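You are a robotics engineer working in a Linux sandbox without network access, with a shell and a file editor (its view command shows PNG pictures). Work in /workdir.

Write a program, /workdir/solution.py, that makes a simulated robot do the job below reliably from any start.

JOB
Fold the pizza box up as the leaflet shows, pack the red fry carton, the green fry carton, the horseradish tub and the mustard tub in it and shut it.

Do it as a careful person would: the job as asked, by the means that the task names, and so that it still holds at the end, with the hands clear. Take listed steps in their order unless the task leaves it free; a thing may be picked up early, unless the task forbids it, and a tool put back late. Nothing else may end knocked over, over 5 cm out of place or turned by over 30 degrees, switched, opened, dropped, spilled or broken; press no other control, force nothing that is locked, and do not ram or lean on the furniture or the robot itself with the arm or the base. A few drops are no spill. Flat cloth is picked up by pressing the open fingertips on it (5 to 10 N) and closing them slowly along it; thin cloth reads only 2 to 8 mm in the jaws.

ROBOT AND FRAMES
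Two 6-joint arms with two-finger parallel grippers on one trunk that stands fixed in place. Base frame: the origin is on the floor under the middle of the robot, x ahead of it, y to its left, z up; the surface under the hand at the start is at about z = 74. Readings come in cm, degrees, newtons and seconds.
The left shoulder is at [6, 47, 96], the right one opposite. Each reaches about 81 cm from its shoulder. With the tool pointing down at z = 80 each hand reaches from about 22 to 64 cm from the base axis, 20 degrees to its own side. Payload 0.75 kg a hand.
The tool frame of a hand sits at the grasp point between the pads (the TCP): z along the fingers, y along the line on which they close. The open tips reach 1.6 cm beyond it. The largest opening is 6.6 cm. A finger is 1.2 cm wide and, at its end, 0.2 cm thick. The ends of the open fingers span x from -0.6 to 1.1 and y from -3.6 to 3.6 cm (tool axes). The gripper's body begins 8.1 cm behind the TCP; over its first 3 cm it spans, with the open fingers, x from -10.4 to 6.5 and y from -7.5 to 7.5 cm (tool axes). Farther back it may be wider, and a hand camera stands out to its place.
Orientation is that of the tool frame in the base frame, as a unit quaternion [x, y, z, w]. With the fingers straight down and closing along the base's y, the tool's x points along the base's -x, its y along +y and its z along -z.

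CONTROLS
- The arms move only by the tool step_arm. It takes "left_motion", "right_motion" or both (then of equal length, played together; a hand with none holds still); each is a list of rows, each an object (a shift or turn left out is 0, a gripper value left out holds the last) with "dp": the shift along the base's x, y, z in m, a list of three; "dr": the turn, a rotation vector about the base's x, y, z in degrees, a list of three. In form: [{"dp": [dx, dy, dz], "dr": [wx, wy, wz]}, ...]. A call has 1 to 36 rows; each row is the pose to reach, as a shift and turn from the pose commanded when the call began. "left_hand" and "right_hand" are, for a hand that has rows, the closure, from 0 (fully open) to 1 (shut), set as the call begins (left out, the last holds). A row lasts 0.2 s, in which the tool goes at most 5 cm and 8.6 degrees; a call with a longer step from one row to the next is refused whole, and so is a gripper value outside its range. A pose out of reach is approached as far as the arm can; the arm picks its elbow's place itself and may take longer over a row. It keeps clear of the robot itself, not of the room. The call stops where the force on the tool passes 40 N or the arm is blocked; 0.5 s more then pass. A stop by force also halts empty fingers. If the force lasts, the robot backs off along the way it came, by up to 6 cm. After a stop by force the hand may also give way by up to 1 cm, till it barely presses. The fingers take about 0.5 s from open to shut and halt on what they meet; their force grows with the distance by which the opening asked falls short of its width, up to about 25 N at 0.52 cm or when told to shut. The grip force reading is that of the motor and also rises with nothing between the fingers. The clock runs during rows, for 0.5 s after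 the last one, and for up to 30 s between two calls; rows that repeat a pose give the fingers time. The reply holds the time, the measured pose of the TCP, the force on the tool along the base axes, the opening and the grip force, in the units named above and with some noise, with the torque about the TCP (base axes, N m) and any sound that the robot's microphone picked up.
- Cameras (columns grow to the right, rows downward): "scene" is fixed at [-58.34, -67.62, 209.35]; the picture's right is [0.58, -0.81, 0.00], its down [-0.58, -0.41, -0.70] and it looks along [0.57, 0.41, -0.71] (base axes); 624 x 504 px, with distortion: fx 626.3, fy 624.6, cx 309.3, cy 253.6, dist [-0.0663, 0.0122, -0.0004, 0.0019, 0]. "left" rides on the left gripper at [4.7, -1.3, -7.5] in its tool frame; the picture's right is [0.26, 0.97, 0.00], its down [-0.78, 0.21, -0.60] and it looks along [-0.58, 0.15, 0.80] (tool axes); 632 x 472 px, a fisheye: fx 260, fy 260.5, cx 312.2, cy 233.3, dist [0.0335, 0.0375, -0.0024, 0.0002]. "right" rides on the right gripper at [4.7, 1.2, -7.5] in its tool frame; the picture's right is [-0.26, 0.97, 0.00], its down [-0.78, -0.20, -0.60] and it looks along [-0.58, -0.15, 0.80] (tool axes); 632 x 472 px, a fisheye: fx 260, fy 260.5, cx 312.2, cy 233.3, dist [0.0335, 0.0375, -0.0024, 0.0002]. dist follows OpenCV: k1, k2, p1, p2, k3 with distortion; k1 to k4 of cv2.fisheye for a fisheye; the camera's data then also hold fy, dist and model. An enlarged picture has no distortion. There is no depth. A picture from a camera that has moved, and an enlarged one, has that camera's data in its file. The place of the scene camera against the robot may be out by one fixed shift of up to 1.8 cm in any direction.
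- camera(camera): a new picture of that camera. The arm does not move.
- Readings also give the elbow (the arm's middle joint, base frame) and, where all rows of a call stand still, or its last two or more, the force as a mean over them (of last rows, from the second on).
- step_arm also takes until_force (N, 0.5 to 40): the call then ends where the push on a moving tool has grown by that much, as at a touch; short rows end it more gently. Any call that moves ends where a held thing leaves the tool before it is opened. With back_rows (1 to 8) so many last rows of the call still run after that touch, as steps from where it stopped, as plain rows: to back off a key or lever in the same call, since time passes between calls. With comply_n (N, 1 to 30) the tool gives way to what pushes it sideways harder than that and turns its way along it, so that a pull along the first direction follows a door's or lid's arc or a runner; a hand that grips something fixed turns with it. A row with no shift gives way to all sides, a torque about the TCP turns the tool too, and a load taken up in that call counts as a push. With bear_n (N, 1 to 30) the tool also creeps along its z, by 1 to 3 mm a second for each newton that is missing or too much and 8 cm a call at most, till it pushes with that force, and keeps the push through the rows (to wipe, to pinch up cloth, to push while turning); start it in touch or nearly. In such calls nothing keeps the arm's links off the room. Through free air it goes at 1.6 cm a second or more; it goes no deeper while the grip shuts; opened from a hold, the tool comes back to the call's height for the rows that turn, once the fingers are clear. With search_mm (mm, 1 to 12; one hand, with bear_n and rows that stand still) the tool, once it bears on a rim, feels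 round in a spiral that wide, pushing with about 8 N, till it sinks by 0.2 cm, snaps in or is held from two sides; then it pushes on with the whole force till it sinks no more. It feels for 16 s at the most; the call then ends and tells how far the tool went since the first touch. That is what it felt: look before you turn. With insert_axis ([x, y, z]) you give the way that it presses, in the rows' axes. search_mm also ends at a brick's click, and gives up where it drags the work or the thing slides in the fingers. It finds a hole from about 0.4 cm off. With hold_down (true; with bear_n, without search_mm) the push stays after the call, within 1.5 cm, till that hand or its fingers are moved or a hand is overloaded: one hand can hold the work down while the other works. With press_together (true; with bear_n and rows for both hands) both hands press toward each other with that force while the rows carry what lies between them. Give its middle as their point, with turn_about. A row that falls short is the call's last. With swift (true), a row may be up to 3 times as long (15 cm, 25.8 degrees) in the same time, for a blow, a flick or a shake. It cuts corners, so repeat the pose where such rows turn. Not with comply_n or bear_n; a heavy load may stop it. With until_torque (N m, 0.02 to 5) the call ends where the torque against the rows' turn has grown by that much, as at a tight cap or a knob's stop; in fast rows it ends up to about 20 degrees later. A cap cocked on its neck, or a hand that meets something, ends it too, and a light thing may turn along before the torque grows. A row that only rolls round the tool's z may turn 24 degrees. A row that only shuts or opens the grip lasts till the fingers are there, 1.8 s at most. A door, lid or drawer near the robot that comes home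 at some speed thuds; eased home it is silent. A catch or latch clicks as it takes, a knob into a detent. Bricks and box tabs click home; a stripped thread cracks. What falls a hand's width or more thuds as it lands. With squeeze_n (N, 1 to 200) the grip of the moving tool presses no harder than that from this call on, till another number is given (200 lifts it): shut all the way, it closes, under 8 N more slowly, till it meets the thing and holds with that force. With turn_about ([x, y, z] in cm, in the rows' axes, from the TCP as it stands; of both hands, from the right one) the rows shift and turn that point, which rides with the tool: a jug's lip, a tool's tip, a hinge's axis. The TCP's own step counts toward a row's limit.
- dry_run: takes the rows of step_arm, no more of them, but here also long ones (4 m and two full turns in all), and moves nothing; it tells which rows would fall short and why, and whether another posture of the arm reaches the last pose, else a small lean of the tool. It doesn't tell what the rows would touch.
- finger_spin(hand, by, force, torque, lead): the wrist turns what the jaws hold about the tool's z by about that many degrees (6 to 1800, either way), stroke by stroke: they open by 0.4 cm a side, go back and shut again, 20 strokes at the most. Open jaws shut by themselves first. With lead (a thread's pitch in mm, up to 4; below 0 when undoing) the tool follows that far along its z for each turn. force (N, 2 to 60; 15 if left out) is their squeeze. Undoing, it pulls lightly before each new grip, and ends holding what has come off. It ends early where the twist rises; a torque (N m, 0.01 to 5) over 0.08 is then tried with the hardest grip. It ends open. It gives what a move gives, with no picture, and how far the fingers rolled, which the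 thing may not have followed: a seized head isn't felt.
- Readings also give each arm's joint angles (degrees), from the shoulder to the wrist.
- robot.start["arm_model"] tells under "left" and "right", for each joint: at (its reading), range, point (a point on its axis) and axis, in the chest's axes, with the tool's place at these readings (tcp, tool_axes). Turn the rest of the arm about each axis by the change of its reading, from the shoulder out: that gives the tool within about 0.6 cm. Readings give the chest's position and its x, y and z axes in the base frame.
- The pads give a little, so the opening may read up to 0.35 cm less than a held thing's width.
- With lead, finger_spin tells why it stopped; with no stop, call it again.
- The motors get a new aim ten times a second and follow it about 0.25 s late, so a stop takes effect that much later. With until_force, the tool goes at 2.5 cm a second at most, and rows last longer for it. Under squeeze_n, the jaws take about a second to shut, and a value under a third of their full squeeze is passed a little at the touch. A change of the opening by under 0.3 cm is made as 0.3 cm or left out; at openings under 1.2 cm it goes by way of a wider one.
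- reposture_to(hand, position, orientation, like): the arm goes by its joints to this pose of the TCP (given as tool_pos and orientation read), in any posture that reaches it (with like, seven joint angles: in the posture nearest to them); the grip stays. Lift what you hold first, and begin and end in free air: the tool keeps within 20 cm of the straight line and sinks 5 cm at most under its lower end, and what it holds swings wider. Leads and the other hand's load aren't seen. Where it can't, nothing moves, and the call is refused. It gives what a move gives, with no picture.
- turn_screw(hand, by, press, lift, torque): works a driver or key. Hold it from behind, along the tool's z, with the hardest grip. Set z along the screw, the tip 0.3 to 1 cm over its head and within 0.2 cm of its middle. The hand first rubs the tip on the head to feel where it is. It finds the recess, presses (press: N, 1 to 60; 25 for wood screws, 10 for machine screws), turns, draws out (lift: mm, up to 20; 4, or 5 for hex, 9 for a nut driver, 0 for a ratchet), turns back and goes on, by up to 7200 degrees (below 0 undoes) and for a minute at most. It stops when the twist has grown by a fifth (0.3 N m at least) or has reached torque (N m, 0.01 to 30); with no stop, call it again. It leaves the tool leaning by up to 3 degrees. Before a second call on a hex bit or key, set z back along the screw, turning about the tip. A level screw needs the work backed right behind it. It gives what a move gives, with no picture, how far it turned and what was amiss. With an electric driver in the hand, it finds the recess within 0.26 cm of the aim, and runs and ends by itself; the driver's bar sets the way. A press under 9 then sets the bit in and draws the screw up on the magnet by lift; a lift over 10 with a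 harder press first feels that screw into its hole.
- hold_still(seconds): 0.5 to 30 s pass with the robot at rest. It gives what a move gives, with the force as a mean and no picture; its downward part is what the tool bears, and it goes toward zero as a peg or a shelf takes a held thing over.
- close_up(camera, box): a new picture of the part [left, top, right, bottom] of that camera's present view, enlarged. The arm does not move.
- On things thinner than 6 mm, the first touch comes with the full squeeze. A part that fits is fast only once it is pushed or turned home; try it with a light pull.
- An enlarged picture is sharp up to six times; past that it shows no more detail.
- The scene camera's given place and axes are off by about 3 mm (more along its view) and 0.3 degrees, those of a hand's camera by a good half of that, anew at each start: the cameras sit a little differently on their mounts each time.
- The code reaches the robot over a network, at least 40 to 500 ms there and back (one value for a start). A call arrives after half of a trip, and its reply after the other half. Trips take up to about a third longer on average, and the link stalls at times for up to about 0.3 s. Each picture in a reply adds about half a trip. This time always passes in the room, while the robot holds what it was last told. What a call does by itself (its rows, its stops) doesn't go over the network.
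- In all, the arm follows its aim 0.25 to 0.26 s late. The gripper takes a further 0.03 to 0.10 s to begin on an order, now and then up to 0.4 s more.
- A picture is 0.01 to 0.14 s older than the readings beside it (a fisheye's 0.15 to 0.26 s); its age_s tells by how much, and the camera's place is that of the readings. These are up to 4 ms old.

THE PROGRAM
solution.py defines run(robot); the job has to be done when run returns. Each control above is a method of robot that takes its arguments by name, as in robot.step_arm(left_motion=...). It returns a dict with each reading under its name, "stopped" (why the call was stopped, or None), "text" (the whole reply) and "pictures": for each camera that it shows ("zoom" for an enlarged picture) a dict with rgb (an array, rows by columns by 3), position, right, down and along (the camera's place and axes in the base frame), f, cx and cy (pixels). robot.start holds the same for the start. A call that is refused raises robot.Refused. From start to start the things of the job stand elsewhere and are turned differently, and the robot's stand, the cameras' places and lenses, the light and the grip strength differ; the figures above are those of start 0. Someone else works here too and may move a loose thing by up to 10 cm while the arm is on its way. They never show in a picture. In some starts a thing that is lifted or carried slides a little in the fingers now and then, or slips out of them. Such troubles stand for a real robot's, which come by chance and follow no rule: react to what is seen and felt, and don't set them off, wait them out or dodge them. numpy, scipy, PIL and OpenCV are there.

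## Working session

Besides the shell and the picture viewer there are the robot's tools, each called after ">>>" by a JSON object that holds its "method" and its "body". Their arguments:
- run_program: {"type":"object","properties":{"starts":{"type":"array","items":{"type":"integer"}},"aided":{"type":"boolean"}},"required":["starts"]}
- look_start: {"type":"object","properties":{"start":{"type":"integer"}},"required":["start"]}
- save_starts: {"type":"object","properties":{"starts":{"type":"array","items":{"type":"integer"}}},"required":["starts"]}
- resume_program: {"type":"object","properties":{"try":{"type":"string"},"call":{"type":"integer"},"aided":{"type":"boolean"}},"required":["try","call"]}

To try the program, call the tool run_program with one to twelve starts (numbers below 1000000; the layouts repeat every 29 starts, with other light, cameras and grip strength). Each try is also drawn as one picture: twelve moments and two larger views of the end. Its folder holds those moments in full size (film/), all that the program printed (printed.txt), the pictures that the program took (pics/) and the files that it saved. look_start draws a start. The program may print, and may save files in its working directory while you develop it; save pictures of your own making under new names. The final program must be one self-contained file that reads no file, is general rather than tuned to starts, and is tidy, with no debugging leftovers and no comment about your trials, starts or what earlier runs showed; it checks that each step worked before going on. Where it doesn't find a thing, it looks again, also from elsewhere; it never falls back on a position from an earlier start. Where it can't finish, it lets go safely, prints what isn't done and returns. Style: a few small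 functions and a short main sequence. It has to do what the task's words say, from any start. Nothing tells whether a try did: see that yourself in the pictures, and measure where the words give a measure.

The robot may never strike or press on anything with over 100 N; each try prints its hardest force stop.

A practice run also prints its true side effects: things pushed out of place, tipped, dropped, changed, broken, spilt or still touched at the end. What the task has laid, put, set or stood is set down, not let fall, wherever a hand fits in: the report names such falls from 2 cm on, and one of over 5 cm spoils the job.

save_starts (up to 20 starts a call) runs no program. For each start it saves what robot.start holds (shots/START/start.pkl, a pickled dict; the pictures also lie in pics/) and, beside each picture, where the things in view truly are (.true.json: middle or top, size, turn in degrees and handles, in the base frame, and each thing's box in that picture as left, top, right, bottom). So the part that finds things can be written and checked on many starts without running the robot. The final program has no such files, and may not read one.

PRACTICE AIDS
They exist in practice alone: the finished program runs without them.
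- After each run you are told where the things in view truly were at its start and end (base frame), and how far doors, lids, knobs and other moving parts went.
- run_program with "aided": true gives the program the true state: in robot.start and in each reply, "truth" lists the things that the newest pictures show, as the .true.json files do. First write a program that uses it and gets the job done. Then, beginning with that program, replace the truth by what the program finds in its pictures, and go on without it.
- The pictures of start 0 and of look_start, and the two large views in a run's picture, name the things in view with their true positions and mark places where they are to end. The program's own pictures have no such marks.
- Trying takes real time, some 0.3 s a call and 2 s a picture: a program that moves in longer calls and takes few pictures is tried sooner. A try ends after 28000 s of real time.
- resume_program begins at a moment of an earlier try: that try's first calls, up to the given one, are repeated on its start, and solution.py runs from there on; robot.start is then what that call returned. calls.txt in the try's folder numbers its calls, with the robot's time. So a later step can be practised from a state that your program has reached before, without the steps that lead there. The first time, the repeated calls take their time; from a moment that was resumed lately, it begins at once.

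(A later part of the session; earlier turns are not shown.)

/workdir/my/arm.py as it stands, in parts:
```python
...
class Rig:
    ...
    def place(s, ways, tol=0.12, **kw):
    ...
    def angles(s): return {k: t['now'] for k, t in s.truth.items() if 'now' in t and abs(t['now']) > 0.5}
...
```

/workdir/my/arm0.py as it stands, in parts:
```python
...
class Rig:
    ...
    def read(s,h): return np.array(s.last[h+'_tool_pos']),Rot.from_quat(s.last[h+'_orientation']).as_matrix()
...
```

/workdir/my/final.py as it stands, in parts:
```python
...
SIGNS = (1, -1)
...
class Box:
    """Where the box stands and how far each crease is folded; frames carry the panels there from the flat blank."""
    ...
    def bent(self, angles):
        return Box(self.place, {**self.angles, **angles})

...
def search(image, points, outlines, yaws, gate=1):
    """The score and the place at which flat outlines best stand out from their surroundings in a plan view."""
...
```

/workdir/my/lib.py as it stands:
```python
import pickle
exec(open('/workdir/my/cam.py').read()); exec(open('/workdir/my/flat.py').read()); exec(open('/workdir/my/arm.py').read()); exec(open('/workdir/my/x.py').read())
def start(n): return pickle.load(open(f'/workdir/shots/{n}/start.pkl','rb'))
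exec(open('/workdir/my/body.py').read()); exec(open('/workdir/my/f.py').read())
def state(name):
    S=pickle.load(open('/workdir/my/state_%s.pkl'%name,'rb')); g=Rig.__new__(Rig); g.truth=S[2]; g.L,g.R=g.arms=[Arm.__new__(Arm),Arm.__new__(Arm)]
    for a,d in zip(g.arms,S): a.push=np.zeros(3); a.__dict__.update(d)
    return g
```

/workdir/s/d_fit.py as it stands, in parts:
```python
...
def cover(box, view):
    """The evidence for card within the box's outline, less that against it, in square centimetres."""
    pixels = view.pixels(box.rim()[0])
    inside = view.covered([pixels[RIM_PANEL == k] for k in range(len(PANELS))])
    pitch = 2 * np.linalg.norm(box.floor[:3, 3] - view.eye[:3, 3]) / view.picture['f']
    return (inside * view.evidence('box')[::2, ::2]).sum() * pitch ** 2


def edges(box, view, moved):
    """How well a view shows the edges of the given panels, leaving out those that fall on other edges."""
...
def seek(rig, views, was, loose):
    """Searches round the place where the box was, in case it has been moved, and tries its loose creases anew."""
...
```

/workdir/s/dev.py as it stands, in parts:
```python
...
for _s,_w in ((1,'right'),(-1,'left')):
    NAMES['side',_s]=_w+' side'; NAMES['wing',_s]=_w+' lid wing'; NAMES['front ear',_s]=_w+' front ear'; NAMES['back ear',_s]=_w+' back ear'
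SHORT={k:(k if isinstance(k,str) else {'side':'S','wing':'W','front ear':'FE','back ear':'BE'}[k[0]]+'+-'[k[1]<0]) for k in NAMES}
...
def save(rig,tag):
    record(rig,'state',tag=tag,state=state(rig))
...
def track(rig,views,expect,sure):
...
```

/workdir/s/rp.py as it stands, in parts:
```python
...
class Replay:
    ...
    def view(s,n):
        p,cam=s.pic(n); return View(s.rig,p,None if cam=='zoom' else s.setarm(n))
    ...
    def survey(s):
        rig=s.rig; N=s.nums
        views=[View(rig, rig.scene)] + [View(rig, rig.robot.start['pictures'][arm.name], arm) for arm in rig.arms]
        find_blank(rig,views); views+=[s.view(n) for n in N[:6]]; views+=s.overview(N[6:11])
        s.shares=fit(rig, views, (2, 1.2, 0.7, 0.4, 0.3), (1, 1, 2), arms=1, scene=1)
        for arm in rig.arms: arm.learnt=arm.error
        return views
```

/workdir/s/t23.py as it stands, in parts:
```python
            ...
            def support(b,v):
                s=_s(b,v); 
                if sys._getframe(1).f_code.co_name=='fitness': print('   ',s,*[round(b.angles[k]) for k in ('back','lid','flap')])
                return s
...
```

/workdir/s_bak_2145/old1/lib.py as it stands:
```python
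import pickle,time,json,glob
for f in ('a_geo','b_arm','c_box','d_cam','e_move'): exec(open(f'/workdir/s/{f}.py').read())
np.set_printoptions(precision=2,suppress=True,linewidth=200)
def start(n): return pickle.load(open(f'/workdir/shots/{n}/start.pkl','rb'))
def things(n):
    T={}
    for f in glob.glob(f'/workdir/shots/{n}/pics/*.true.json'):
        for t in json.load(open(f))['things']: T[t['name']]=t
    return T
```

```bash
cd /workdir/runs/095_start283; python3 - <<'E'
from PIL import Image, ImageDraw
import glob,os
fs=sorted(glob.glob('pics/*_zoom.png'))
print(len(fs),[os.path.basename(f)[:3] for f in fs])
sel=[f for f in fs if int(os.path.basename(f)[:3])>=370][:42]
W,H=270,218
im=Image.new('RGB',(W*7,H*6))
for i,f in enumerate(sel):
    t=Image.open(f).convert('RGB').resize((W,H));ImageDraw.Draw(t).text((3,3),os.path.basename(f)[:3],fill=(255,255,0))
    im.paste(t,(i%7*W,i//7*H))
im.save('/workdir/my/m283.png')
E
sed -n 320,406p calls.txt | tr '\n' ';'; cat /workdir/s/d_fit.py
```

```text
85 ['030', '031', '034', '090', '097', '102', '109', '115', '122', '129', '136', '146', '149', '160', '174', '176', '181', '188', '197', '200', '211', '227', '229', '234', '241', '252', '255', '266', '269', '278', '286', '290', '302', '307', '314', '320', '325', '333', '337', '339', '349', '354', '368', '372', '379', '388', '391', '400', '404', '412', '416', '425', '429', '436', '438', '447', '452', '457', '469', '478', '484', '489', '491', '494', '496', '509', '519', '524', '538', '562', '573', '580', '601', '603', '618', '621', '626', '631', '633', '638', '641', '644', '661', '663', '678']
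320 609.8 s step_arm;321 617.7 s step_arm;322 619.5 s step_arm;323 630.1 s hold_still;324 632.9 s step_arm;325 633.0 s close_up;326 633.2 s camera;327 637.2 s step_arm;328 638.9 s step_arm;329 638.9 s close_up;330 639.1 s camera;331 641.4 s step_arm;332 642.4 s step_arm;333 644.8 s step_arm;334 647.5 s step_arm;335 648.3 s step_arm;336 648.4 s close_up;337 648.5 s camera;338 651.1 s step_arm;339 652.3 s step_arm;340 654.0 s step_arm;341 661.4 s step_arm;342 664.9 s step_arm;343 666.7 s step_arm;344 666.8 s close_up;345 666.9 s camera;346 673.9 s step_arm;347 674.0 s close_up;348 674.1 s camera;349 677.0 s step_arm;350 679.2 s step_arm;351 680.6 s step_arm;352 682.0 s step_arm;353 686.4 s step_arm;354 688.4 s step_arm;355 688.5 s close_up;356 688.7 s camera;357 698.6 s step_arm;358 699.4 s step_arm;359 699.5 s close_up;360 699.6 s camera;361 702.2 s step_arm;362 703.4 s step_arm;363 705.0 s step_arm;364 712.7 s step_arm;365 716.2 s step_arm;366 718.4 s step_arm;367 718.5 s close_up;368 718.6 s camera;369 725.1 s step_arm;370 725.2 s close_up;371 725.3 s camera;372 727.9 s step_arm;373 728.9 s step_arm;374 730.9 s step_arm;375 732.3 s step_arm;376 733.7 s step_arm;377 738.4 s step_arm;378 740.4 s step_arm;379 740.5 s close_up;380 740.7 s camera;381 744.8 s step_arm;382 746.5 s step_arm;383 746.5 s close_up;384 746.7 s camera;385 749.1 s step_arm;386 750.1 s step_arm;387 752.1 s step_arm;388 755.4 s step_arm;389 756.2 s step_arm;390 756.3 s close_up;391 756.5 s camera;392 758.3 s close_up;393 764.7 s step_arm;394 765.7 s step_arm;395 766.9 s step_arm;396 768.5 s step_arm;397 776.0 s step_arm;398 778.0 s step_arm;399 779.8 s step_arm;400 779.9 s close_up;401 780.1 s camera;402 783.9 s step_arm;403 786.9 s step_arm;404 791.2 s step_arm;405 791.3 s close_up;406 791.5 s camera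;# ---------------------------------------------------------------- keeping track of the box

ARM_DOUBT = np.array([1, 1, 1, 3, 3, 4, .7, .7, .5, .15, .15, .15, .17, .17, .17])
SCENE_DOUBT = np.array([1, 1, 1, .3, .3, .3])
ANY = 140


class Contour:
    """The box's outline as a view should show it, and the edges that the view does show within reach of it."""

    def __init__(self, box, view, reach):
        points, outward, normals = box.rim()
        origin, ways = view.eye[:3, 3], np.cross(outward, normals)
        across = np.cross(ways, points - origin)
        across *= (np.sign((across * outward).sum(1)) / np.linalg.norm(across, axis=1))[:, None]
        face = np.sign((across * normals).sum(1))[:, None] * CARD / 2
        points = points + face * normals
        free = np.isinf(box.depth(origin, points + 0.3 * across)) & np.isinf(box.depth(origin, points + 0.7 * across))
        pixels = view.pixels(points)
        free &= sampled(view.seen, pixels[None])[0] > 0.9
        self.view, self.index, self.face, pixels = view, np.flatnonzero(free), face[free], pixels[free]
        along, out = (view.pixels(points[free] + 0.01 * way[free]) - pixels for way in (ways, across))
        normal = along[:, ::-1] * (1, -1) / np.linalg.norm(along, axis=1)[:, None]
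        scale = 100 * (normal * out).sum(1)[:, None]
        self.gauge = normal / scale
        offsets = np.linspace(-1, 1, 41)
        lines = pixels[:, None] + (normal * scale)[:, None] * reach * offsets[:, None]
        window = (normal * np.sign(scale) * np.maximum(3, 0.25 * np.abs(scale)))[:, None]
        steps = sum(s * sampled(view.evidence('box'), lines - s * part * window) for s in SIGNS for part in (0.2, 0.5, 1)) / 3
        best = np.arange(len(pixels)), (steps - 0.1 * offsets ** 2).argmax(1)
        self.found, self.edges = steps[best] > 0.9, lines[best]

    def misses(self, rim):
        """How far each edge found lies from the outline."""
        pixels = self.view.pixels(rim[0][self.index] + self.face * rim[2][self.index])
        return ((pixels - self.edges) * self.gauge).sum(1)[self.found]


def fit(rig, views, reaches, place=(0, 0, 0), angles={}, arms=0.0, scene=0.0):
    """Lays the box's outline on its edges in the views by adjusting what is in doubt; gives each view's share that matches."""
    parts = [rig.box.place, list(rig.box.angles.values()), rig.arms[0].error, rig.arms[1].error, rig.scene_error]
    looking = [arms * ARM_DOUBT * any(view.arm is arm for view in views) for arm in rig.arms]
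    doubt = np.r_[place, [angles.get(name, 0) for name in CREASES], looking[0], looking[1], scene * SCENE_DOUBT]
    change, cuts = np.zeros(np.count_nonzero(doubt)), np.cumsum([len(part) for part in parts[:-1]])

    def adjust(change):
        values = np.concatenate(parts)
        values[doubt > 0] += change * doubt[doubt > 0]
        where, folds, rig.arms[0].error, rig.arms[1].error, rig.scene_error = np.split(values, cuts)
        rig.box = Box(where, zip(CREASES, folds))
        for view in views:
            view.aim(rig)
        return rig.box.rim()

    def residuals(change, scale):
        rim = adjust(change)
        misses = np.concatenate([contour.misses(rim) for contour in contours])
        return np.r_[np.sign(misses) * np.sqrt(np.log1p((misses / scale) ** 2)) / 2, change]

    rim = adjust(change)
    for reach in reaches:
        contours = [Contour(rig.box, view, reach) for view in views]
        change = least_squares(residuals, change, args=(reach / 4,), max_nfev=6).x
        rim = adjust(change)
    return np.array([(np.abs(contour.misses(rim)) < 0.2).sum() / (len(contour.index) + 10) for contour in contours])


def close_view(rig, points, margin):
    """An enlarged scene picture of the given points."""
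    eye = nudge(camera_pose(rig.scene), rig.scene_error)
    pixels = project(rig.scene, eye, points)
    margin *= rig.scene['f'] / np.linalg.norm(points.mean(0) - eye[:3, 3])
    size = np.array(rig.scene['rgb'].shape[1::-1])
    corners = np.r_[np.clip(pixels.min(0) - margin, 0, size - 60), np.clip(pixels.max(0) + margin, 60, size)]
    return View(rig, rig.robot.close_up(camera='scene', box=corners.astype(int).tolist())['pictures']['zoom'])


def hand_view(rig, arm):
    return View(rig, rig.look(arm.name), arm)


def cover(box, view):
    """The evidence for card within the box's outline, less that against it, in square centimetres."""
    pixels = view.pixels(box.rim()[0])
    inside = view.covered([pixels[RIM_PANEL == k] for k in range(len(PANELS))])
    pitch = 2 * np.linalg.norm(box.floor[:3, 3] - view.eye[:3, 3]) / view.picture['f']
    return (inside * view.evidence('box')[::2, ::2]).sum() * pitch ** 2


def edges(box, view, moved):
    """How well a view shows the edges of the given panels, leaving out those that fall on other edges."""
    points, outward, normals = box.rim()
    origin, own = view.eye[:3, 3], np.isin(RIM_PANEL, moved)
    distance = np.linalg.norm(points - origin, axis=1)
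    rays = (points - origin) / distance[:, None]
    across = np.cross(np.cross(outward, normals), rays)[own]
    across /= np.linalg.norm(across, axis=1)[:, None]
    lines = view.pixels(points[own, None] + across[:, None] * np.linspace(-0.45, 0.45, 10)[:, None])
    telling = (box.depth(origin, points[own]) > 1 - 0.5 / distance[own]) & (sampled(view.seen, lines).min(1) > 0.9) \
        & (cKDTree(rays[~own]).query(rays[own])[0] * distance[own] > 0.6)
    light = sampled(view.light, lines)
    return (ramp(np.abs(light[:, 3:] - light[:, :-3]).max(1), 0.1, 0.35) - 0.5)[telling].sum()


def support(box, views):
    """How many points of the box's outline lie on edges in the views."""
    return sum((np.abs(Contour(box, view, 0.4).misses(box.rim())) < 0.2).sum() for view in views)


def scan(rig, views, name, doubt=ANY):
    """Tries a crease at all angles within the doubt; tells whether it was far from where it was thought to be."""
    def score(step):
        box = rig.box.bent({name: thought + step})
        return sum(edges(box, view, moved) + cover(box, view) / 5 for view in views) - min(3, abs(step) / 4)

    thought, lowest = rig.box.angles[name], -45 if 'ear' in name[0] else -5
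    frames = zip(rig.box.frames.values(), rig.box.bent({name: thought + 9}).frames.values())
    moved = [k for k, (A, B) in enumerate(frames) if not np.allclose(A, B)]
    best = max((step for step in range(-doubt, doubt + 1, 4) if lowest < thought + step < 110 or not step), key=score)
    rig.box = rig.box.bent({name: thought + best})
    return abs(best) > 9


def match(rig, views, changed, doubt=1):
    """Fits the box and the hands' errors in their present postures; gives the share of the outline that matches."""
    for view in views:
        if view.arm:
            view.arm.error = view.arm.learnt
    angles = {**dict.fromkeys(('back', 'lid', 'flap'), 3 * (rig.box.angles['back'] > 10)), **dict.fromkeys(changed, 7)}
    shares = fit(rig, views, (2.5 * doubt, 1.5, 0.8, 0.4), doubt * np.array([1, 1, 3]), angles=angles, arms=0.35)
    return (shares.max() + shares[0]) / 2


def seek(rig, views, was, loose):
    """Searches round the place where the box was, in case it has been moved, and tries its loose creases anew."""
    places = (Box(was.place + step, was.angles) for step in product(range(-12, 13, 2), range(-12, 13, 2), (-18, 0, 18)))
    rig.box = max(places, key=lambda box: cover(box, views[0]))
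    fit(rig, views[:1], (4, 2), (2, 2, 8))
    match(rig, views, loose)
    return match(rig, views, [name for name in loose if scan(rig, views, name)])


def track(rig, views, expect, doubt):
    """Fits the box as it is expected to be, and takes another reading of the views only where they bear it out."""
    def rescan():
        return match(rig, views, expect) if any([scan(rig, views, name, doubt) for name in expect]) else share

    def better(attempt, margin, least=0):
        box, errors = rig.box, [arm.error for arm in rig.arms]
        found = attempt()
        say('better', round(share, 2), round(found, 2), least, support(rig.box, views), rig.box.place, rig.box.angles['back'])
        if found > share + margin and support(rig.box, views) >= least:
            return found
        rig.box, (rig.arms[0].error, rig.arms[1].error) = box, errors
        for view in views:
            view.aim(rig)
        return share

    rig.box = was = rig.box.bent(expect)
    share = match(rig, views, expect)
    if doubt:
        share = better(rescan, -0.02)
    if share < 0.63:
        loose = [name for name in ('front', 'top', 'inner', 'back', 'lid', 'flap') if name in expect or 10 < was.angles[name] < 80]
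        views = [close_view(rig, was.points(), 15), *views[1:]]
        share = better(lambda: seek(rig, views, was, loose), 0.07, 1.25 * support(rig.box, views))
    return share


def observe(rig, expect={}, eyes=(), doubt=ANY):
    """Looks at the box after its creases were to go to the expected angles, which they may miss by the doubt."""
    views = [close_view(rig, np.r_[rig.box.points(), rig.box.bent(expect).points()], 5)] + [hand_view(rig, arm) for arm in eyes]
    track(rig, views, expect, doubt)
    return rig.box
```

View /workdir/my/m283.png

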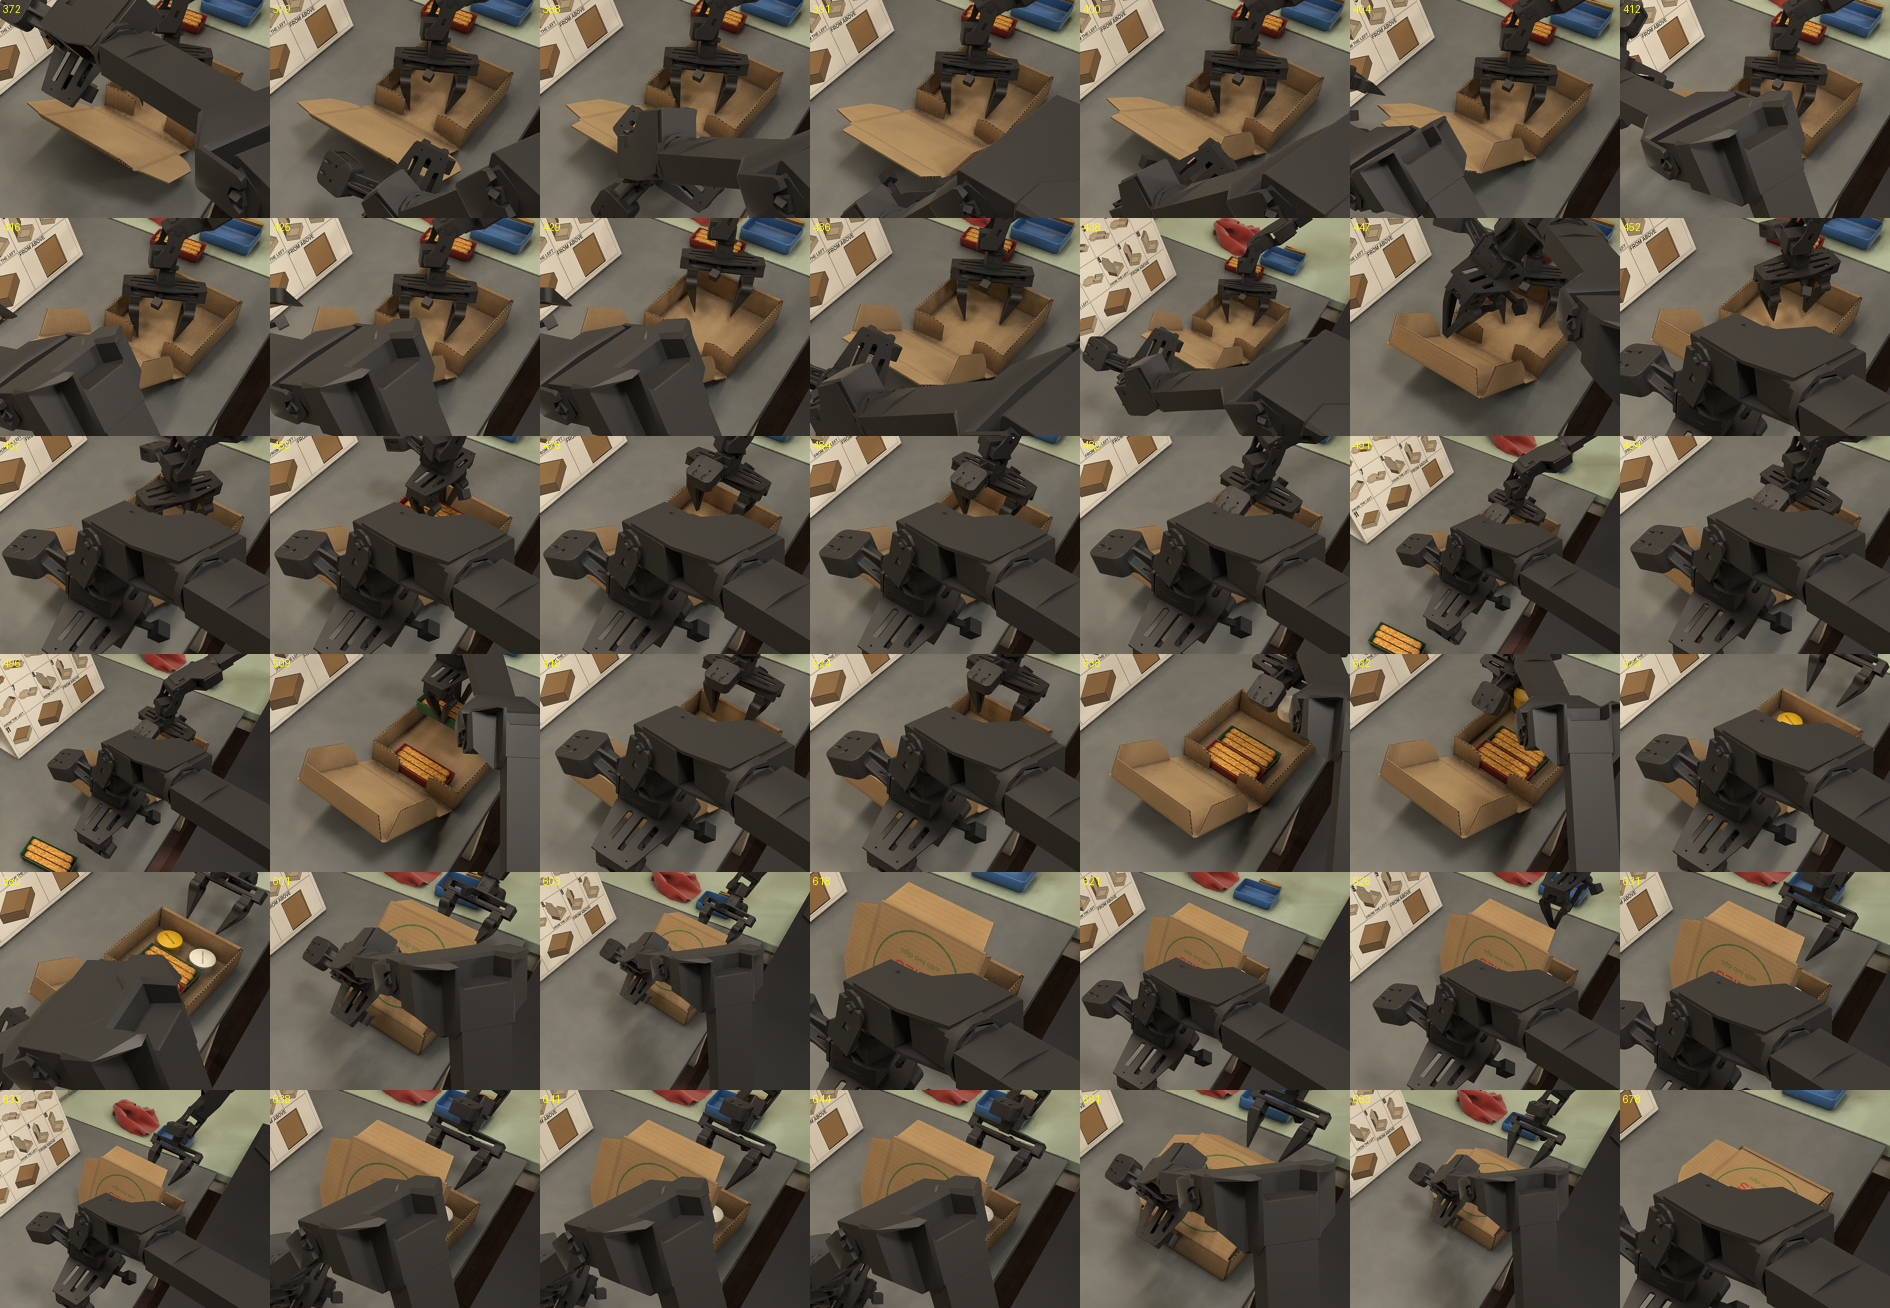

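```bash
cd /workdir/runs; for d in 095_*; do echo $d $(stat -c %y $d/calls.txt | cut -c12-19) $(stat -c %y $(ls $d/pics/* | head -1) | cut -c12-19); done; cd 095_start283; ls; python3 - <<'E'
from PIL import Image, ImageDraw
import glob,os
fs=[f for f in sorted(glob.glob('pics/*.png')) if 400<=int(os.path.basename(f)[:3])<=440]
print([os.path.basename(f) for f in fs])
fs=[f for f in fs if int(os.path.basename(f)[:3])>=404][:12]
W,H=480,380
im=Image.new('RGB',(W*4,H*3))
for i,f in enumerate(fs):
    t=Image.open(f).convert('RGB').resize((W,H));ImageDraw.Draw(t).text((3,3),os.path.basename(f),fill=(255,255,0))
    im.paste(t,(i%4*W,i//4*H))
im.save('/workdir/my/m283b.png')
E
cat /workdir/s/rp.py; sed -n 282,353p /workdir/s/f_fold.py
```

```text
095_start242 00:00:00 00:00:00
095_start262 00:00:00 00:00:00
095_start267 00:00:00 00:00:00
095_start269 00:00:00 00:00:00
095_start274 00:00:00 00:00:00
095_start275 00:00:00 00:00:00
095_start280 00:00:00 00:00:00
095_start282 00:00:00 00:00:00
095_start283 00:00:00 00:00:00
095_start288 00:00:00 00:00:00
095_start293 00:00:00 00:00:00
095_start299 00:00:00 00:00:00
calls.txt
film
film.png
pics
printed.txt
solution.py
['400_zoom.png', '401_left.png', '404_zoom.png', '405_left.png', '412_zoom.png', '413_left.png', '416_zoom.png', '417_left.png', '425_zoom.png', '426_left.png', '429_zoom.png', '430_right.png', '436_zoom.png', '437_left.png', '438_zoom.png']
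exec(open('/workdir/s/lib.py').read())
cv2.setNumThreads(1)
class R: pass
class Replay:
    def __init__(s,run):
        s.run=run; robot=R(); robot.start=start(int(run.split('start')[1])); s.rig=Rig(robot)
        s.nums=sorted(int(f.split('/')[-1].split('_')[0]) for f in glob.glob(f'/workdir/runs/{run}/pics/*.json') if '/000_' not in f)
    def pic(s,n):
        f=glob.glob(f'/workdir/runs/{s.run}/pics/{n:03d}_*.json')[0]
        return {**json.load(open(f)),'rgb':cv2.imread(f[:-4]+'png')[...,::-1]}, f.split('_')[-1][:-5]
    def setarm(s,n):
        p,cam=s.pic(n); arm=s.rig.arms[cam=='right']; e=arm.error; arm.error=np.zeros(15)
        arm.q=arm.solve(camera_pose(p)@inv(arm.mount),margin=0); arm.goal=arm.q.copy(); arm.error=e
        return arm
    def view(s,n):
        p,cam=s.pic(n); return View(s.rig,p,None if cam=='zoom' else s.setarm(n))
    def overview(s,N):
        s.setarm(N[2]); s.setarm(N[3]); return [s.view(n) for n in N]
    def survey(s):
        rig=s.rig; N=s.nums
        views=[View(rig, rig.scene)] + [View(rig, rig.robot.start['pictures'][arm.name], arm) for arm in rig.arms]
        find_blank(rig,views); views+=[s.view(n) for n in N[:6]]; views+=s.overview(N[6:11])
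        s.shares=fit(rig, views, (2, 1.2, 0.7, 0.4, 0.3), (1, 1, 2), arms=1, scene=1)
        for arm in rig.arms: arm.learnt=arm.error
        return views
    return locked


def push_ear(rig, arm, name):
    """Pushes a back ear round with the shut fingers, far enough that it stays square to its wall."""
    rig.station = station(rig, 'lid')
    hold(rig, rig.other(arm), (0, -1, 0.4), -Y, 15)
    start = rig.box.angles[name] - 22

    def at(bearing, lean, flip, angle):
        H = rig.box.crease(name, 3.9 * np.sign(rig.box.crease(name)[2, 1]))
        T, normal = leaning(carry(H, arc(4, angle)), bearing, lean, flip), along_axes(H, arc(1, angle + 90))
        thickness = CARD / 2 + np.abs(normal @ T[:3, :3]) @ (0.6, 0.35, 0.7)
        return shifted(T, 0.8 * T[:3, 2] - thickness * normal), 2 * normal * (angle > start)

    option = choose(rig, arm, product(range(0, 360, 30), range(0, 51, 10), SIGNS), lambda *o: [at(*o, a)[0] for a in (start, 60, 157)],
                    around(rig), lambda bearing, lean, flip: lean / 12)
    say('ear', option)
    approach(rig, arm, lambda: shifted(at(*option, start)[0], 4.5 * Z), 0)
    sweep = [at(*option, a) for a in np.linspace(start, 157, 16)]
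    rig.move(arm, sweep[:5], speed=1.2, rest=1)
    arm.learn()
    rig.move(arm, sweep[5:], speed=1.2, rest=20)
    tell(rig, 'ear top')
    over = shifted(at(*option, 70)[0], 4 * Z)
    rig.move(arm, [at(*option, a)[0] for a in (135, 112, 90, 70)] + [over], speed=1.5)
    rig.move(arm, [over], grip=OPEN, rest=2)
    return observe(rig, {name: 96}, [arm]).angles[name] > 65


def raise_lid(rig, arm, name):
    """Pries the flap off the table, gets under the lid and pushes the back wall up."""
    hold(rig, rig.other(arm), (0, -1, 0.4), -Y, 15)
    way = [(np.array([28.9, 0, 3]), 85), (np.array([28.6, 0, 0.5]), 65), (np.array([26.0, 0, 0.5]), 50)]
    way += [(arc(25.7, angle), 50) for angle in (*np.linspace(5, 104, 12), 90, 75, 60)] + [(arc(30, 52), 50)]

    def poses(flip, tilt):
        return [astride(rig.box.crease(name), tip, elevation, OPEN / 2, flip, tilt) for tip, elevation in way]

    if rig.box.frames['flap'][2, 2] > np.cos(np.radians(12)):
        option = choose(rig, arm, product((0, -3, 3), SIGNS, range(-20, 21, 10)),
                        lambda along, *o: [prying(rig.box.crease('flap', along), 1.3, *o, level) for level in (130, 88.5)],
                        around(rig), lambda along, flip, tilt: abs(along) / 2 + abs(tilt) / 10)
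        say('lid pry', option)
        pry(rig, arm, 'flap', 4.51, {'flap': 23}, 1.3, *option)
    option = least_tilt(rig, arm, 40, lambda *o: poses(*o)[::2], clutter(rig))
    say('lid sweep', option)
    first, *path = poses(*option)
    travel(rig, arm, first, OPEN)
    rig.settle(arm, first)
    rig.move(arm, path[:14], speed=1.5)
    rig.wait(10)
    rig.move(arm, path[14:])
    return observe(rig, {name: 34}, [arm]).frames['lid'][2, 2] < np.cos(np.radians(20))


def bend(rig, arm, name, alongs, end, tilts, top):
    """Takes a panel that stands free by its faces and rolls it round its crease; tells whether it stayed in the jaws."""
    start = rig.box.angles[name]

    def at(flip, tilt, along, angle, out=0.0):
        return slanting(rig.box.crease(name), arc(3 - tilt / 150, angle, along), angle, tilt, end, flip, 0, out)

    def poses(*option):
        return [at(*option, start, 4)] + [at(*option, angle) for angle in np.linspace(start, top, 4)]

    option = choose(rig, arm, product(SIGNS, tilts, alongs), poses, clutter(rig),
                    lambda flip, tilt, along: abs(tilt - tilts[0]) / 10 + abs(along - alongs[0]) / 3)
    say('bend', name, option)
    approach(rig, arm, lambda: at(*option, start, 4), OPEN)
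    rig.move(arm, [at(*option, start)], speed=1.5)
    rig.move(arm, [at(*option, start)], grip=0, squeeze_n=200, rest=2)
```

View /workdir/my/m283b.png

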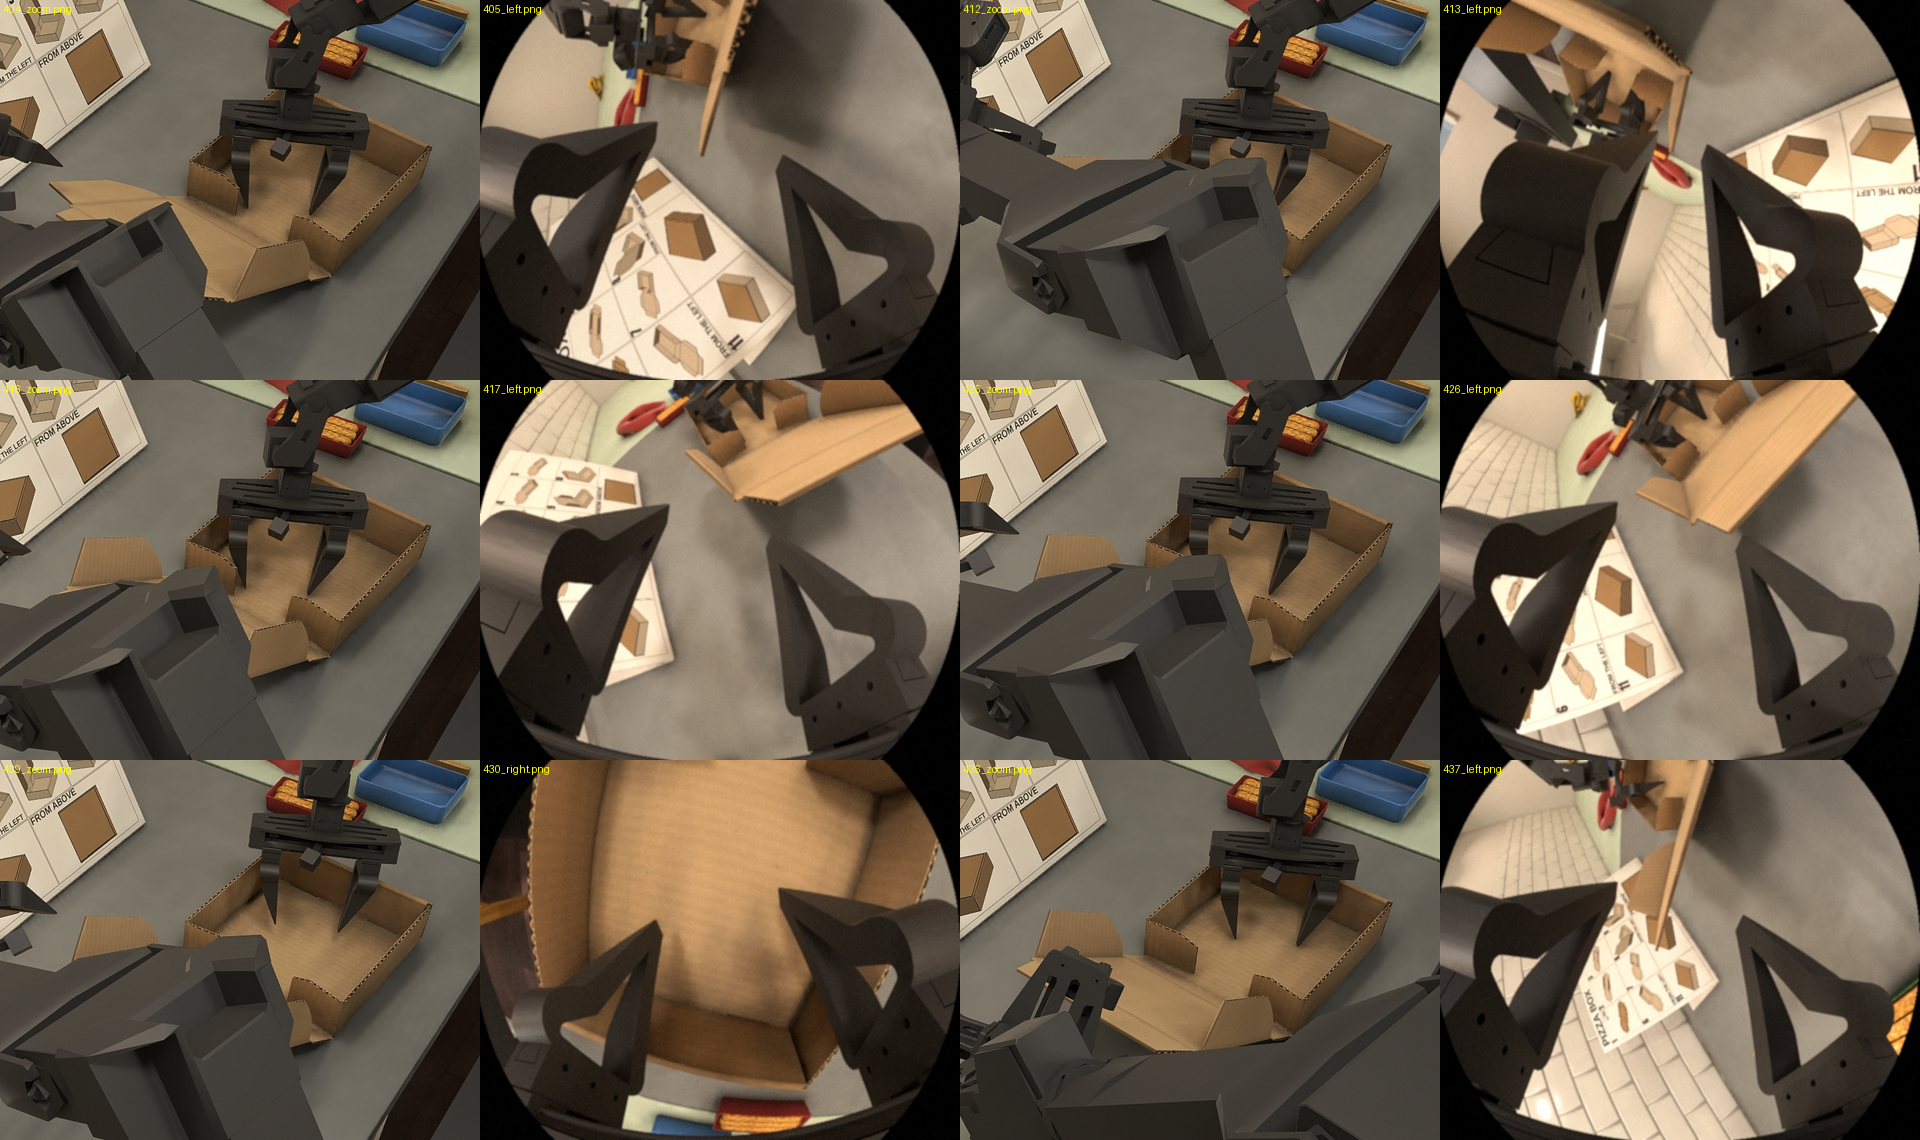

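```bash
cd /workdir/runs; grep -h -A6 "crimp" 08[0-8]_*/printed.txt | grep -E "shut|DONE" | cut -c1-150 | awk '{print}' | grep -E "shut" | awk '{$1="";print}' | head -5; echo; python3 - <<'E'
import glob,re
for f in sorted(glob.glob('/workdir/runs/0[78]*_start*/printed.txt')):
    L=open(f).read().split('\n')
    for i,l in enumerate(L):
        if l.startswith('crimp'):
            blk=L[i:i+14]
            sh=[b for b in blk if re.search(r'\bshut\b',b)][:1]
            dn=[b for b in blk if 'DONE' in b][:1]
            if dn and ('NOT DONE' in dn[0]): print(f[14:-12],l[:50],'|',sh[0][:110] if sh else '', '|', dn[0][:60])
E
f=$(ls 08[5-8]_*/printed.txt | head -1); grep -A8 crimp $f | cut -c1-260 | head -24
```

```text
(no output)
```

```bash
cd /workdir/s; cat > /tmp/r283.py <<'E'
exec(open('/workdir/s/rp.py').read())
import time
r=Replay('095_start283'); rig=r.rig; r.survey()
ang={'front':89.5,'top':81.5,'inner':98,**dict.fromkeys(product(('side','front ear'),SIGNS),90),**dict.fromkeys(product(('back ear',),SIGNS),96),'back':34,('wing',-1):98,('wing',1):0}
rig.box=Box((39.5,-10,-4),ang)
V=[r.view(404),r.view(405)]
print(seek(rig,V,rig.box,['back','lid','flap']),rig.box.place,{k:round(v) for k,v in rig.box.angles.items() if k in('back','lid','flap',('wing',1),('wing',-1))})
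w=('wing',1)
def show(t,s): print(t,round(s,2),rig.box.place.round(1),{k:round(v) for k,v in rig.box.angles.items() if k in('back','lid','flap',('wing',1),('wing',-1))},flush=True)
V=[r.view(412),r.view(413)]; show('412',track(rig,V,{w:70,'flap':0},0))
V=[r.view(416),r.view(417)]; show('416',track(rig,V,{},0))
was=rig.box; errs=[a.error for a in rig.arms]
for exp in (98,70):
    rig.box=was; rig.arms[0].error,rig.arms[1].error=errs
    V=[r.view(425),r.view(426)]; show(f'425 exp {exp}',track(rig,V,{w:exp},28))
    b=rig.box
    frames = zip(b.frames.values(), b.bent({w: b.angles[w] + 9}).frames.values())
    moved = [k for k, (A, B) in enumerate(frames) if not np.allclose(A, B)]
    print([(a,[round(edges(b.bent({w:a}),v,moved),1) for v in V],[round(cover(b.bent({w:a}),v)/5,1) for v in V],support(b.bent({w:a}),V)) for a in range(58,111,6)])
E
time python3 /tmp/r283.py 2>&1 | grep -v better | cut -c1-900; cd /workdir/runs; ls -d 0[6-9]*_* | cut -c1-3 | sort | uniq -c | tr '\n' ' '; grep -l crimp */printed.txt | wc -l;  f=$(grep -l crimp */printed.txt | tail -1); echo $f; grep -A7 crimp $f | cut -c1-300 | head -24
```

```text
0.75 [ 39.47 -10.83  -5.  ] {'back': 37, 'lid': -3, 'flap': 3, ('wing', 1): 0, ('wing', -1): 98}
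Traceback (most recent call last):
  File "/tmp/r283.py", line 10, in <module>
    V=[r.view(412),r.view(413)]; show('412',track(rig,V,{w:70,'flap':0},0))
                                            ~~~~~^^^^^^^^^^^^^^^^^^^^^^^^^
  File "dev", line 73, in track
  File "dev", line 41, in state
AttributeError: 'R' object has no attribute 'truth'
      1 060       1 061       1 062       1 063       1 064       1 065       1 066       1 067       1 068       1 069       1 070       1 071       1 072       4 073       6 074       4 075       8 076       1 077      12 078       1 079      12 080       1 081      12 082       1 083      12 084      12 085      12 086       1 087      12 088      12 089      12 091      12 095 0

real	0m25.941s
user	0m33.241s
sys	0m0.257s
```

```bash
cd /workdir/s; cat lib.py; sed -n 1,90p dev.py 2>/dev/null || ls; ls ../runs/088_*/ | head -12
```

```text
import pickle,time,json,glob,sys,re
for f in ('a_geo','b_arm','c_box','d_cam','d_fit','e_move','e_survey','f_fold','g_pack','h_main','i_run','dev'): exec(compile(open(f'/workdir/s/{f}.py').read(),f,'exec'))
say=lambda *a: None
def start(n): return pickle.load(open(f'/workdir/shots/{n}/start.pkl','rb'))
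def things(n):
    T={}
    for f in glob.glob(f'/workdir/shots/{n}/pics/*.true.json'):
        for t in json.load(open(f))['things']: T[t['name']]=t
    return T
_files={}
def picfile(run,p):
    if run not in _files: _files[run]=[(f,json.load(open(f))) for f in sorted(glob.glob(f'/workdir/runs/{run}/pics/*.json'),key=lambda f:int(f.split('/')[-1].split('_')[0])) if 'true' not in f]
    n,cam=p['file'].split('_'); n=int(n)
    if n==0: return f'/workdir/runs/{run}/pics/000_{cam}.png'
    return [f for f,j in _files[run] if not f.split('/')[-1].startswith('000')][p['k']][:-4]+'png'
def revive(run,r):
    rig=restore(r['state']); keep=[(a.q,a.width) for a in rig.arms]; V=[]
    for m in r['views']:
        for a,(q,w) in zip(rig.arms,m['arms']): a.q,a.width=q,w
        V.append(View(rig,{**m['picture'],'rgb':cv2.imread(picfile(run,m['picture']))[...,::-1]},{None:None,**{a.name:a for a in rig.arms}}[m['arm']]))
    for a,(q,w) in zip(rig.arms,keep): a.q,a.width=q,w
    return rig,V
def draw(rig,v,reach=.4,size=(400,300)):
    im=v.picture['rgb'][...,::-1].copy(); c=Contour(rig.box,v,reach); rim=rig.box.rim()
    for p,f in zip(v.pixels(rim[0][c.index]+c.face*rim[2][c.index]),c.found): cv2.circle(im,tuple(p.astype(int).tolist()),2,(0,255,0) if f else (0,0,255),-1)
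    return cv2.resize(im,size,interpolation=cv2.INTER_AREA)
def show(ims,cols):
    ims=[im if im.ndim==3 else cv2.cvtColor(np.clip((im+1)*127,0,255).astype(np.uint8),cv2.COLOR_GRAY2BGR) for im in ims]
    ims=[cv2.resize(im,ims[0].shape[1::-1]) for im in ims]; ims+=[ims[0]*0]*(-len(ims)%cols)
    cv2.imwrite('/workdir/my/a.png',np.vstack([np.hstack(ims[k:k+cols]) for k in range(0,len(ims),cols)]))
import pickle, os, time
np.set_printoptions(precision=2,suppress=True,linewidth=200)
NAMES={'front':'front wall','top':'wall top','inner':'inner wall','back':'back wall','lid':'lid','flap':'lid flap'}
for _s,_w in ((1,'right'),(-1,'left')):
    NAMES['side',_s]=_w+' side'; NAMES['wing',_s]=_w+' lid wing'; NAMES['front ear',_s]=_w+' front ear'; NAMES['back ear',_s]=_w+' back ear'
SHORT={k:(k if isinstance(k,str) else {'side':'S','wing':'W','front ear':'FE','back ear':'BE'}[k[0]]+'+-'[k[1]<0]) for k in NAMES}
TRUST=False
def say(*a):
    with open('res.txt','a') as f: print(*a,file=f)
class Spy:
    def __init__(s,robot,truth=None,n=0):
        s.r=robot; s.start=robot.start; s.Refused=robot.Refused; s.truth=truth or {}; s.n=n; s.k=0; s.see(robot.start)
    def see(s,r):
        s.fresh={t['name'].replace('pizza box ',''):t for t in r.get('truth',[])}; s.truth.update(s.fresh)
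        for k,p in r.get('pictures',{}).items(): p['file']='%03d_%s'%(s.n*(r is not s.start),k); p['k']=s.k; s.k+=r is not s.start
        if 'clock' in r: s.clock=r['clock']
        if r.get('stopped'): say('STOP',r['stopped'][:110])
        for l in r.get('text','').split('\n'):
            if any(w in l for w in ('sound','click','thud','heard','short','crack')): say('TEXT',l[:200])
        return r
    def __getattr__(s,k):
        def f(**kw):
            s.n+=1; return s.see(getattr(s.r,k)(**kw))
        return f
def truebox(rig):
    t=rig.robot.truth; b=t['pizza box']
    return Box((*b['centre'][:2],b['yaw']),{k:t[v]['now'] for k,v in NAMES.items() if v in t})
def trueitem(rig,name):
    t=rig.robot.truth[name]; was=rig.items.get(name,np.eye(4)); y0=np.degrees(np.arctan2(was[1,0],was[0,0]))
    return standing(*t['centre'][:2],y0+((t['yaw']-y0)%180-90)*(KINDS[name] is CARTON),t['foot_top_z'][0]-TABLE)
_was={}
def tell(rig,tag,*more):
    if 'pizza box' not in rig.robot.truth: return say(f"[{rig.robot.n} {rig.robot.clock:.0f}s]",tag,*more)
    b=rig.robot.truth['pizza box']; a=truebox(rig).angles
    say(f"[{rig.robot.n} {rig.robot.clock:.0f}s]",tag,*more,'|',*b['centre'],b['yaw'],b['tilt'] or '',*[f"{SHORT[k]}={v:.0f}" for k,v in a.items() if abs(v-_was.get(k,0))>1.5]); _was.update({k:v for k,v in a.items() if abs(v-_was.get(k,0))>1.5})
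def tip(arm,H,off=0): return carry(inv(H),carry(arm.tool(),(0.27,off,1.6)))
def state(rig):
    d={k:v for k,v in rig.__dict__.items() if k not in ('robot','arms','box','greys','held','scene','front')}
    d['items']=dict(d['items'])
    return dict(front=rig.front and rig.front.name,rig=d,arms=[dict(a.__dict__) for a in rig.arms],box=rig.box and (rig.box.place,rig.box.angles),greys={k and k.name:v for k,v in rig.greys.items()},
        held=rig.held and (rig.held[0].name,*rig.held[1:]),scene={**rig.scene,'rgb':rig.scene['rgb'].shape},truth=dict(rig.robot.truth),n=rig.robot.n)
def restore(S,robot=None):
    rig=Rig.__new__(Rig); rig.tried=[]; rig.__dict__.update(S['rig']); rig.items=dict(rig.items); rig.robot=robot; rig.arms=[Arm.__new__(Arm),Arm.__new__(Arm)]
    for a,d in zip(rig.arms,S['arms']): a.__dict__.update(d)
    by={None:None,**{a.name:a for a in rig.arms}}
    rig.box=S['box'] and Box(*S['box']); rig.greys={by[k]:v for k,v in S['greys'].items()}; rig.held=S['held'] and (by[S['held'][0]],*S['held'][1:])
    rig.front=by[S.get('front')]
    rig.scene={**S['scene'],'rgb':np.zeros(S['scene']['rgb'],np.uint8)}
    return rig
def record(rig,kind,views=(),**k):
    with open('rec.pkl','ab') as f: pickle.dump(dict(kind=kind,views=[v.meta for v in views],**k),f)
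def save(rig,tag):
    record(rig,'state',tag=tag,state=state(rig))
def records(run):
    out=[]
    with open(f'/workdir/runs/{run}/rec.pkl','rb') as f:
        while f.peek(1): out.append(pickle.load(f))
    return out
def load(robot,run,n):
    S=[r['state'] for r in records(run) if r['kind'] in ('state','track') and r['state']['n']==n][-1]
    rig=restore(S,Spy(robot,S['truth'],n))
    if 'left_tool_pos' in robot.start: rig.note(robot.start)
    return rig
_view=View.__init__
def _init(s,rig,picture,arm=None):
    _view(s,rig,picture,arm); s.meta=dict(picture={k:v for k,v in picture.items() if k!='rgb'},arm=arm and arm.name,arms=[(a.q.copy(),a.width) for a in rig.arms])
View.__init__=_init
_track,_find,_fit,_chart,_ensure=track,find,fit,chart,ensure
def aided(rig): return rig.robot is not None and 'pizza box' in rig.robot.truth
def traced(e):
    import traceback; return [(x.name,x.lineno) for x in traceback.extract_tb(e.__traceback__)][1:]
def track(rig,views,expect,sure):
    S=state(rig)
    if aided(rig): rig.wait(0.5)
    fresh=dict(rig.robot.fresh); record(rig,'track',views,state=S,expect=expect,sure=sure,truth=fresh)
    share=_track(rig,views,expect,sure); box=rig.box
    if 'pizza box' in fresh:
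        t=truebox(rig); d=box.place-t.place; d[2]=(d[2]+180)%360-180
        bad=[f"{SHORT[k]} {v:.0f}/{t.angles[k]:.0f}" for k,v in box.angles.items() if NAMES[k] in fresh and abs(v-t.angles[k])>(7 if k in expect or k in ('back','lid') else 14)]
        if bad or np.abs(d/(.4,.4,1.5)).max()>1 or share<.7: say('  seen off',rig.robot.n,d,'%.2f'%share,*bad)
    elif expect or share<.7: say('  seen',box.place,'%.2f'%share,*[f"{SHORT[k]}={box.angles[k]:.0f}" for k in expect])
def find(rig,name,views,*area,**k):
    S=state(rig); ok=_find(rig,name,views,*area,**k)
    if aided(rig) and len(views)<6: rig.wait(0.5)
    record(rig,'find',views,state=S,name=name,area=area,truth=dict(rig.robot.truth),fresh=name in rig.robot.fresh)
    if aided(rig) and name in rig.robot.truth:
        T=trueitem(rig,name); t=rig.robot.truth[name]
        say('   true',t['centre'],t['tilt'] or '','in box',carry(inv(truebox(rig).floor),T[:3,3]),'off',gap(T,rig.items[name])[[0,1,5]] if ok else None,'' if name in rig.robot.fresh else 'stale')
        if TRUST: rig.items[name]=T; return True
    return ok
../runs/088_start174/:
calls.txt
film
film.png
log.txt
pics
printed.txt
rec.pkl
res.txt
solution.py

../runs/088_start176/:
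```

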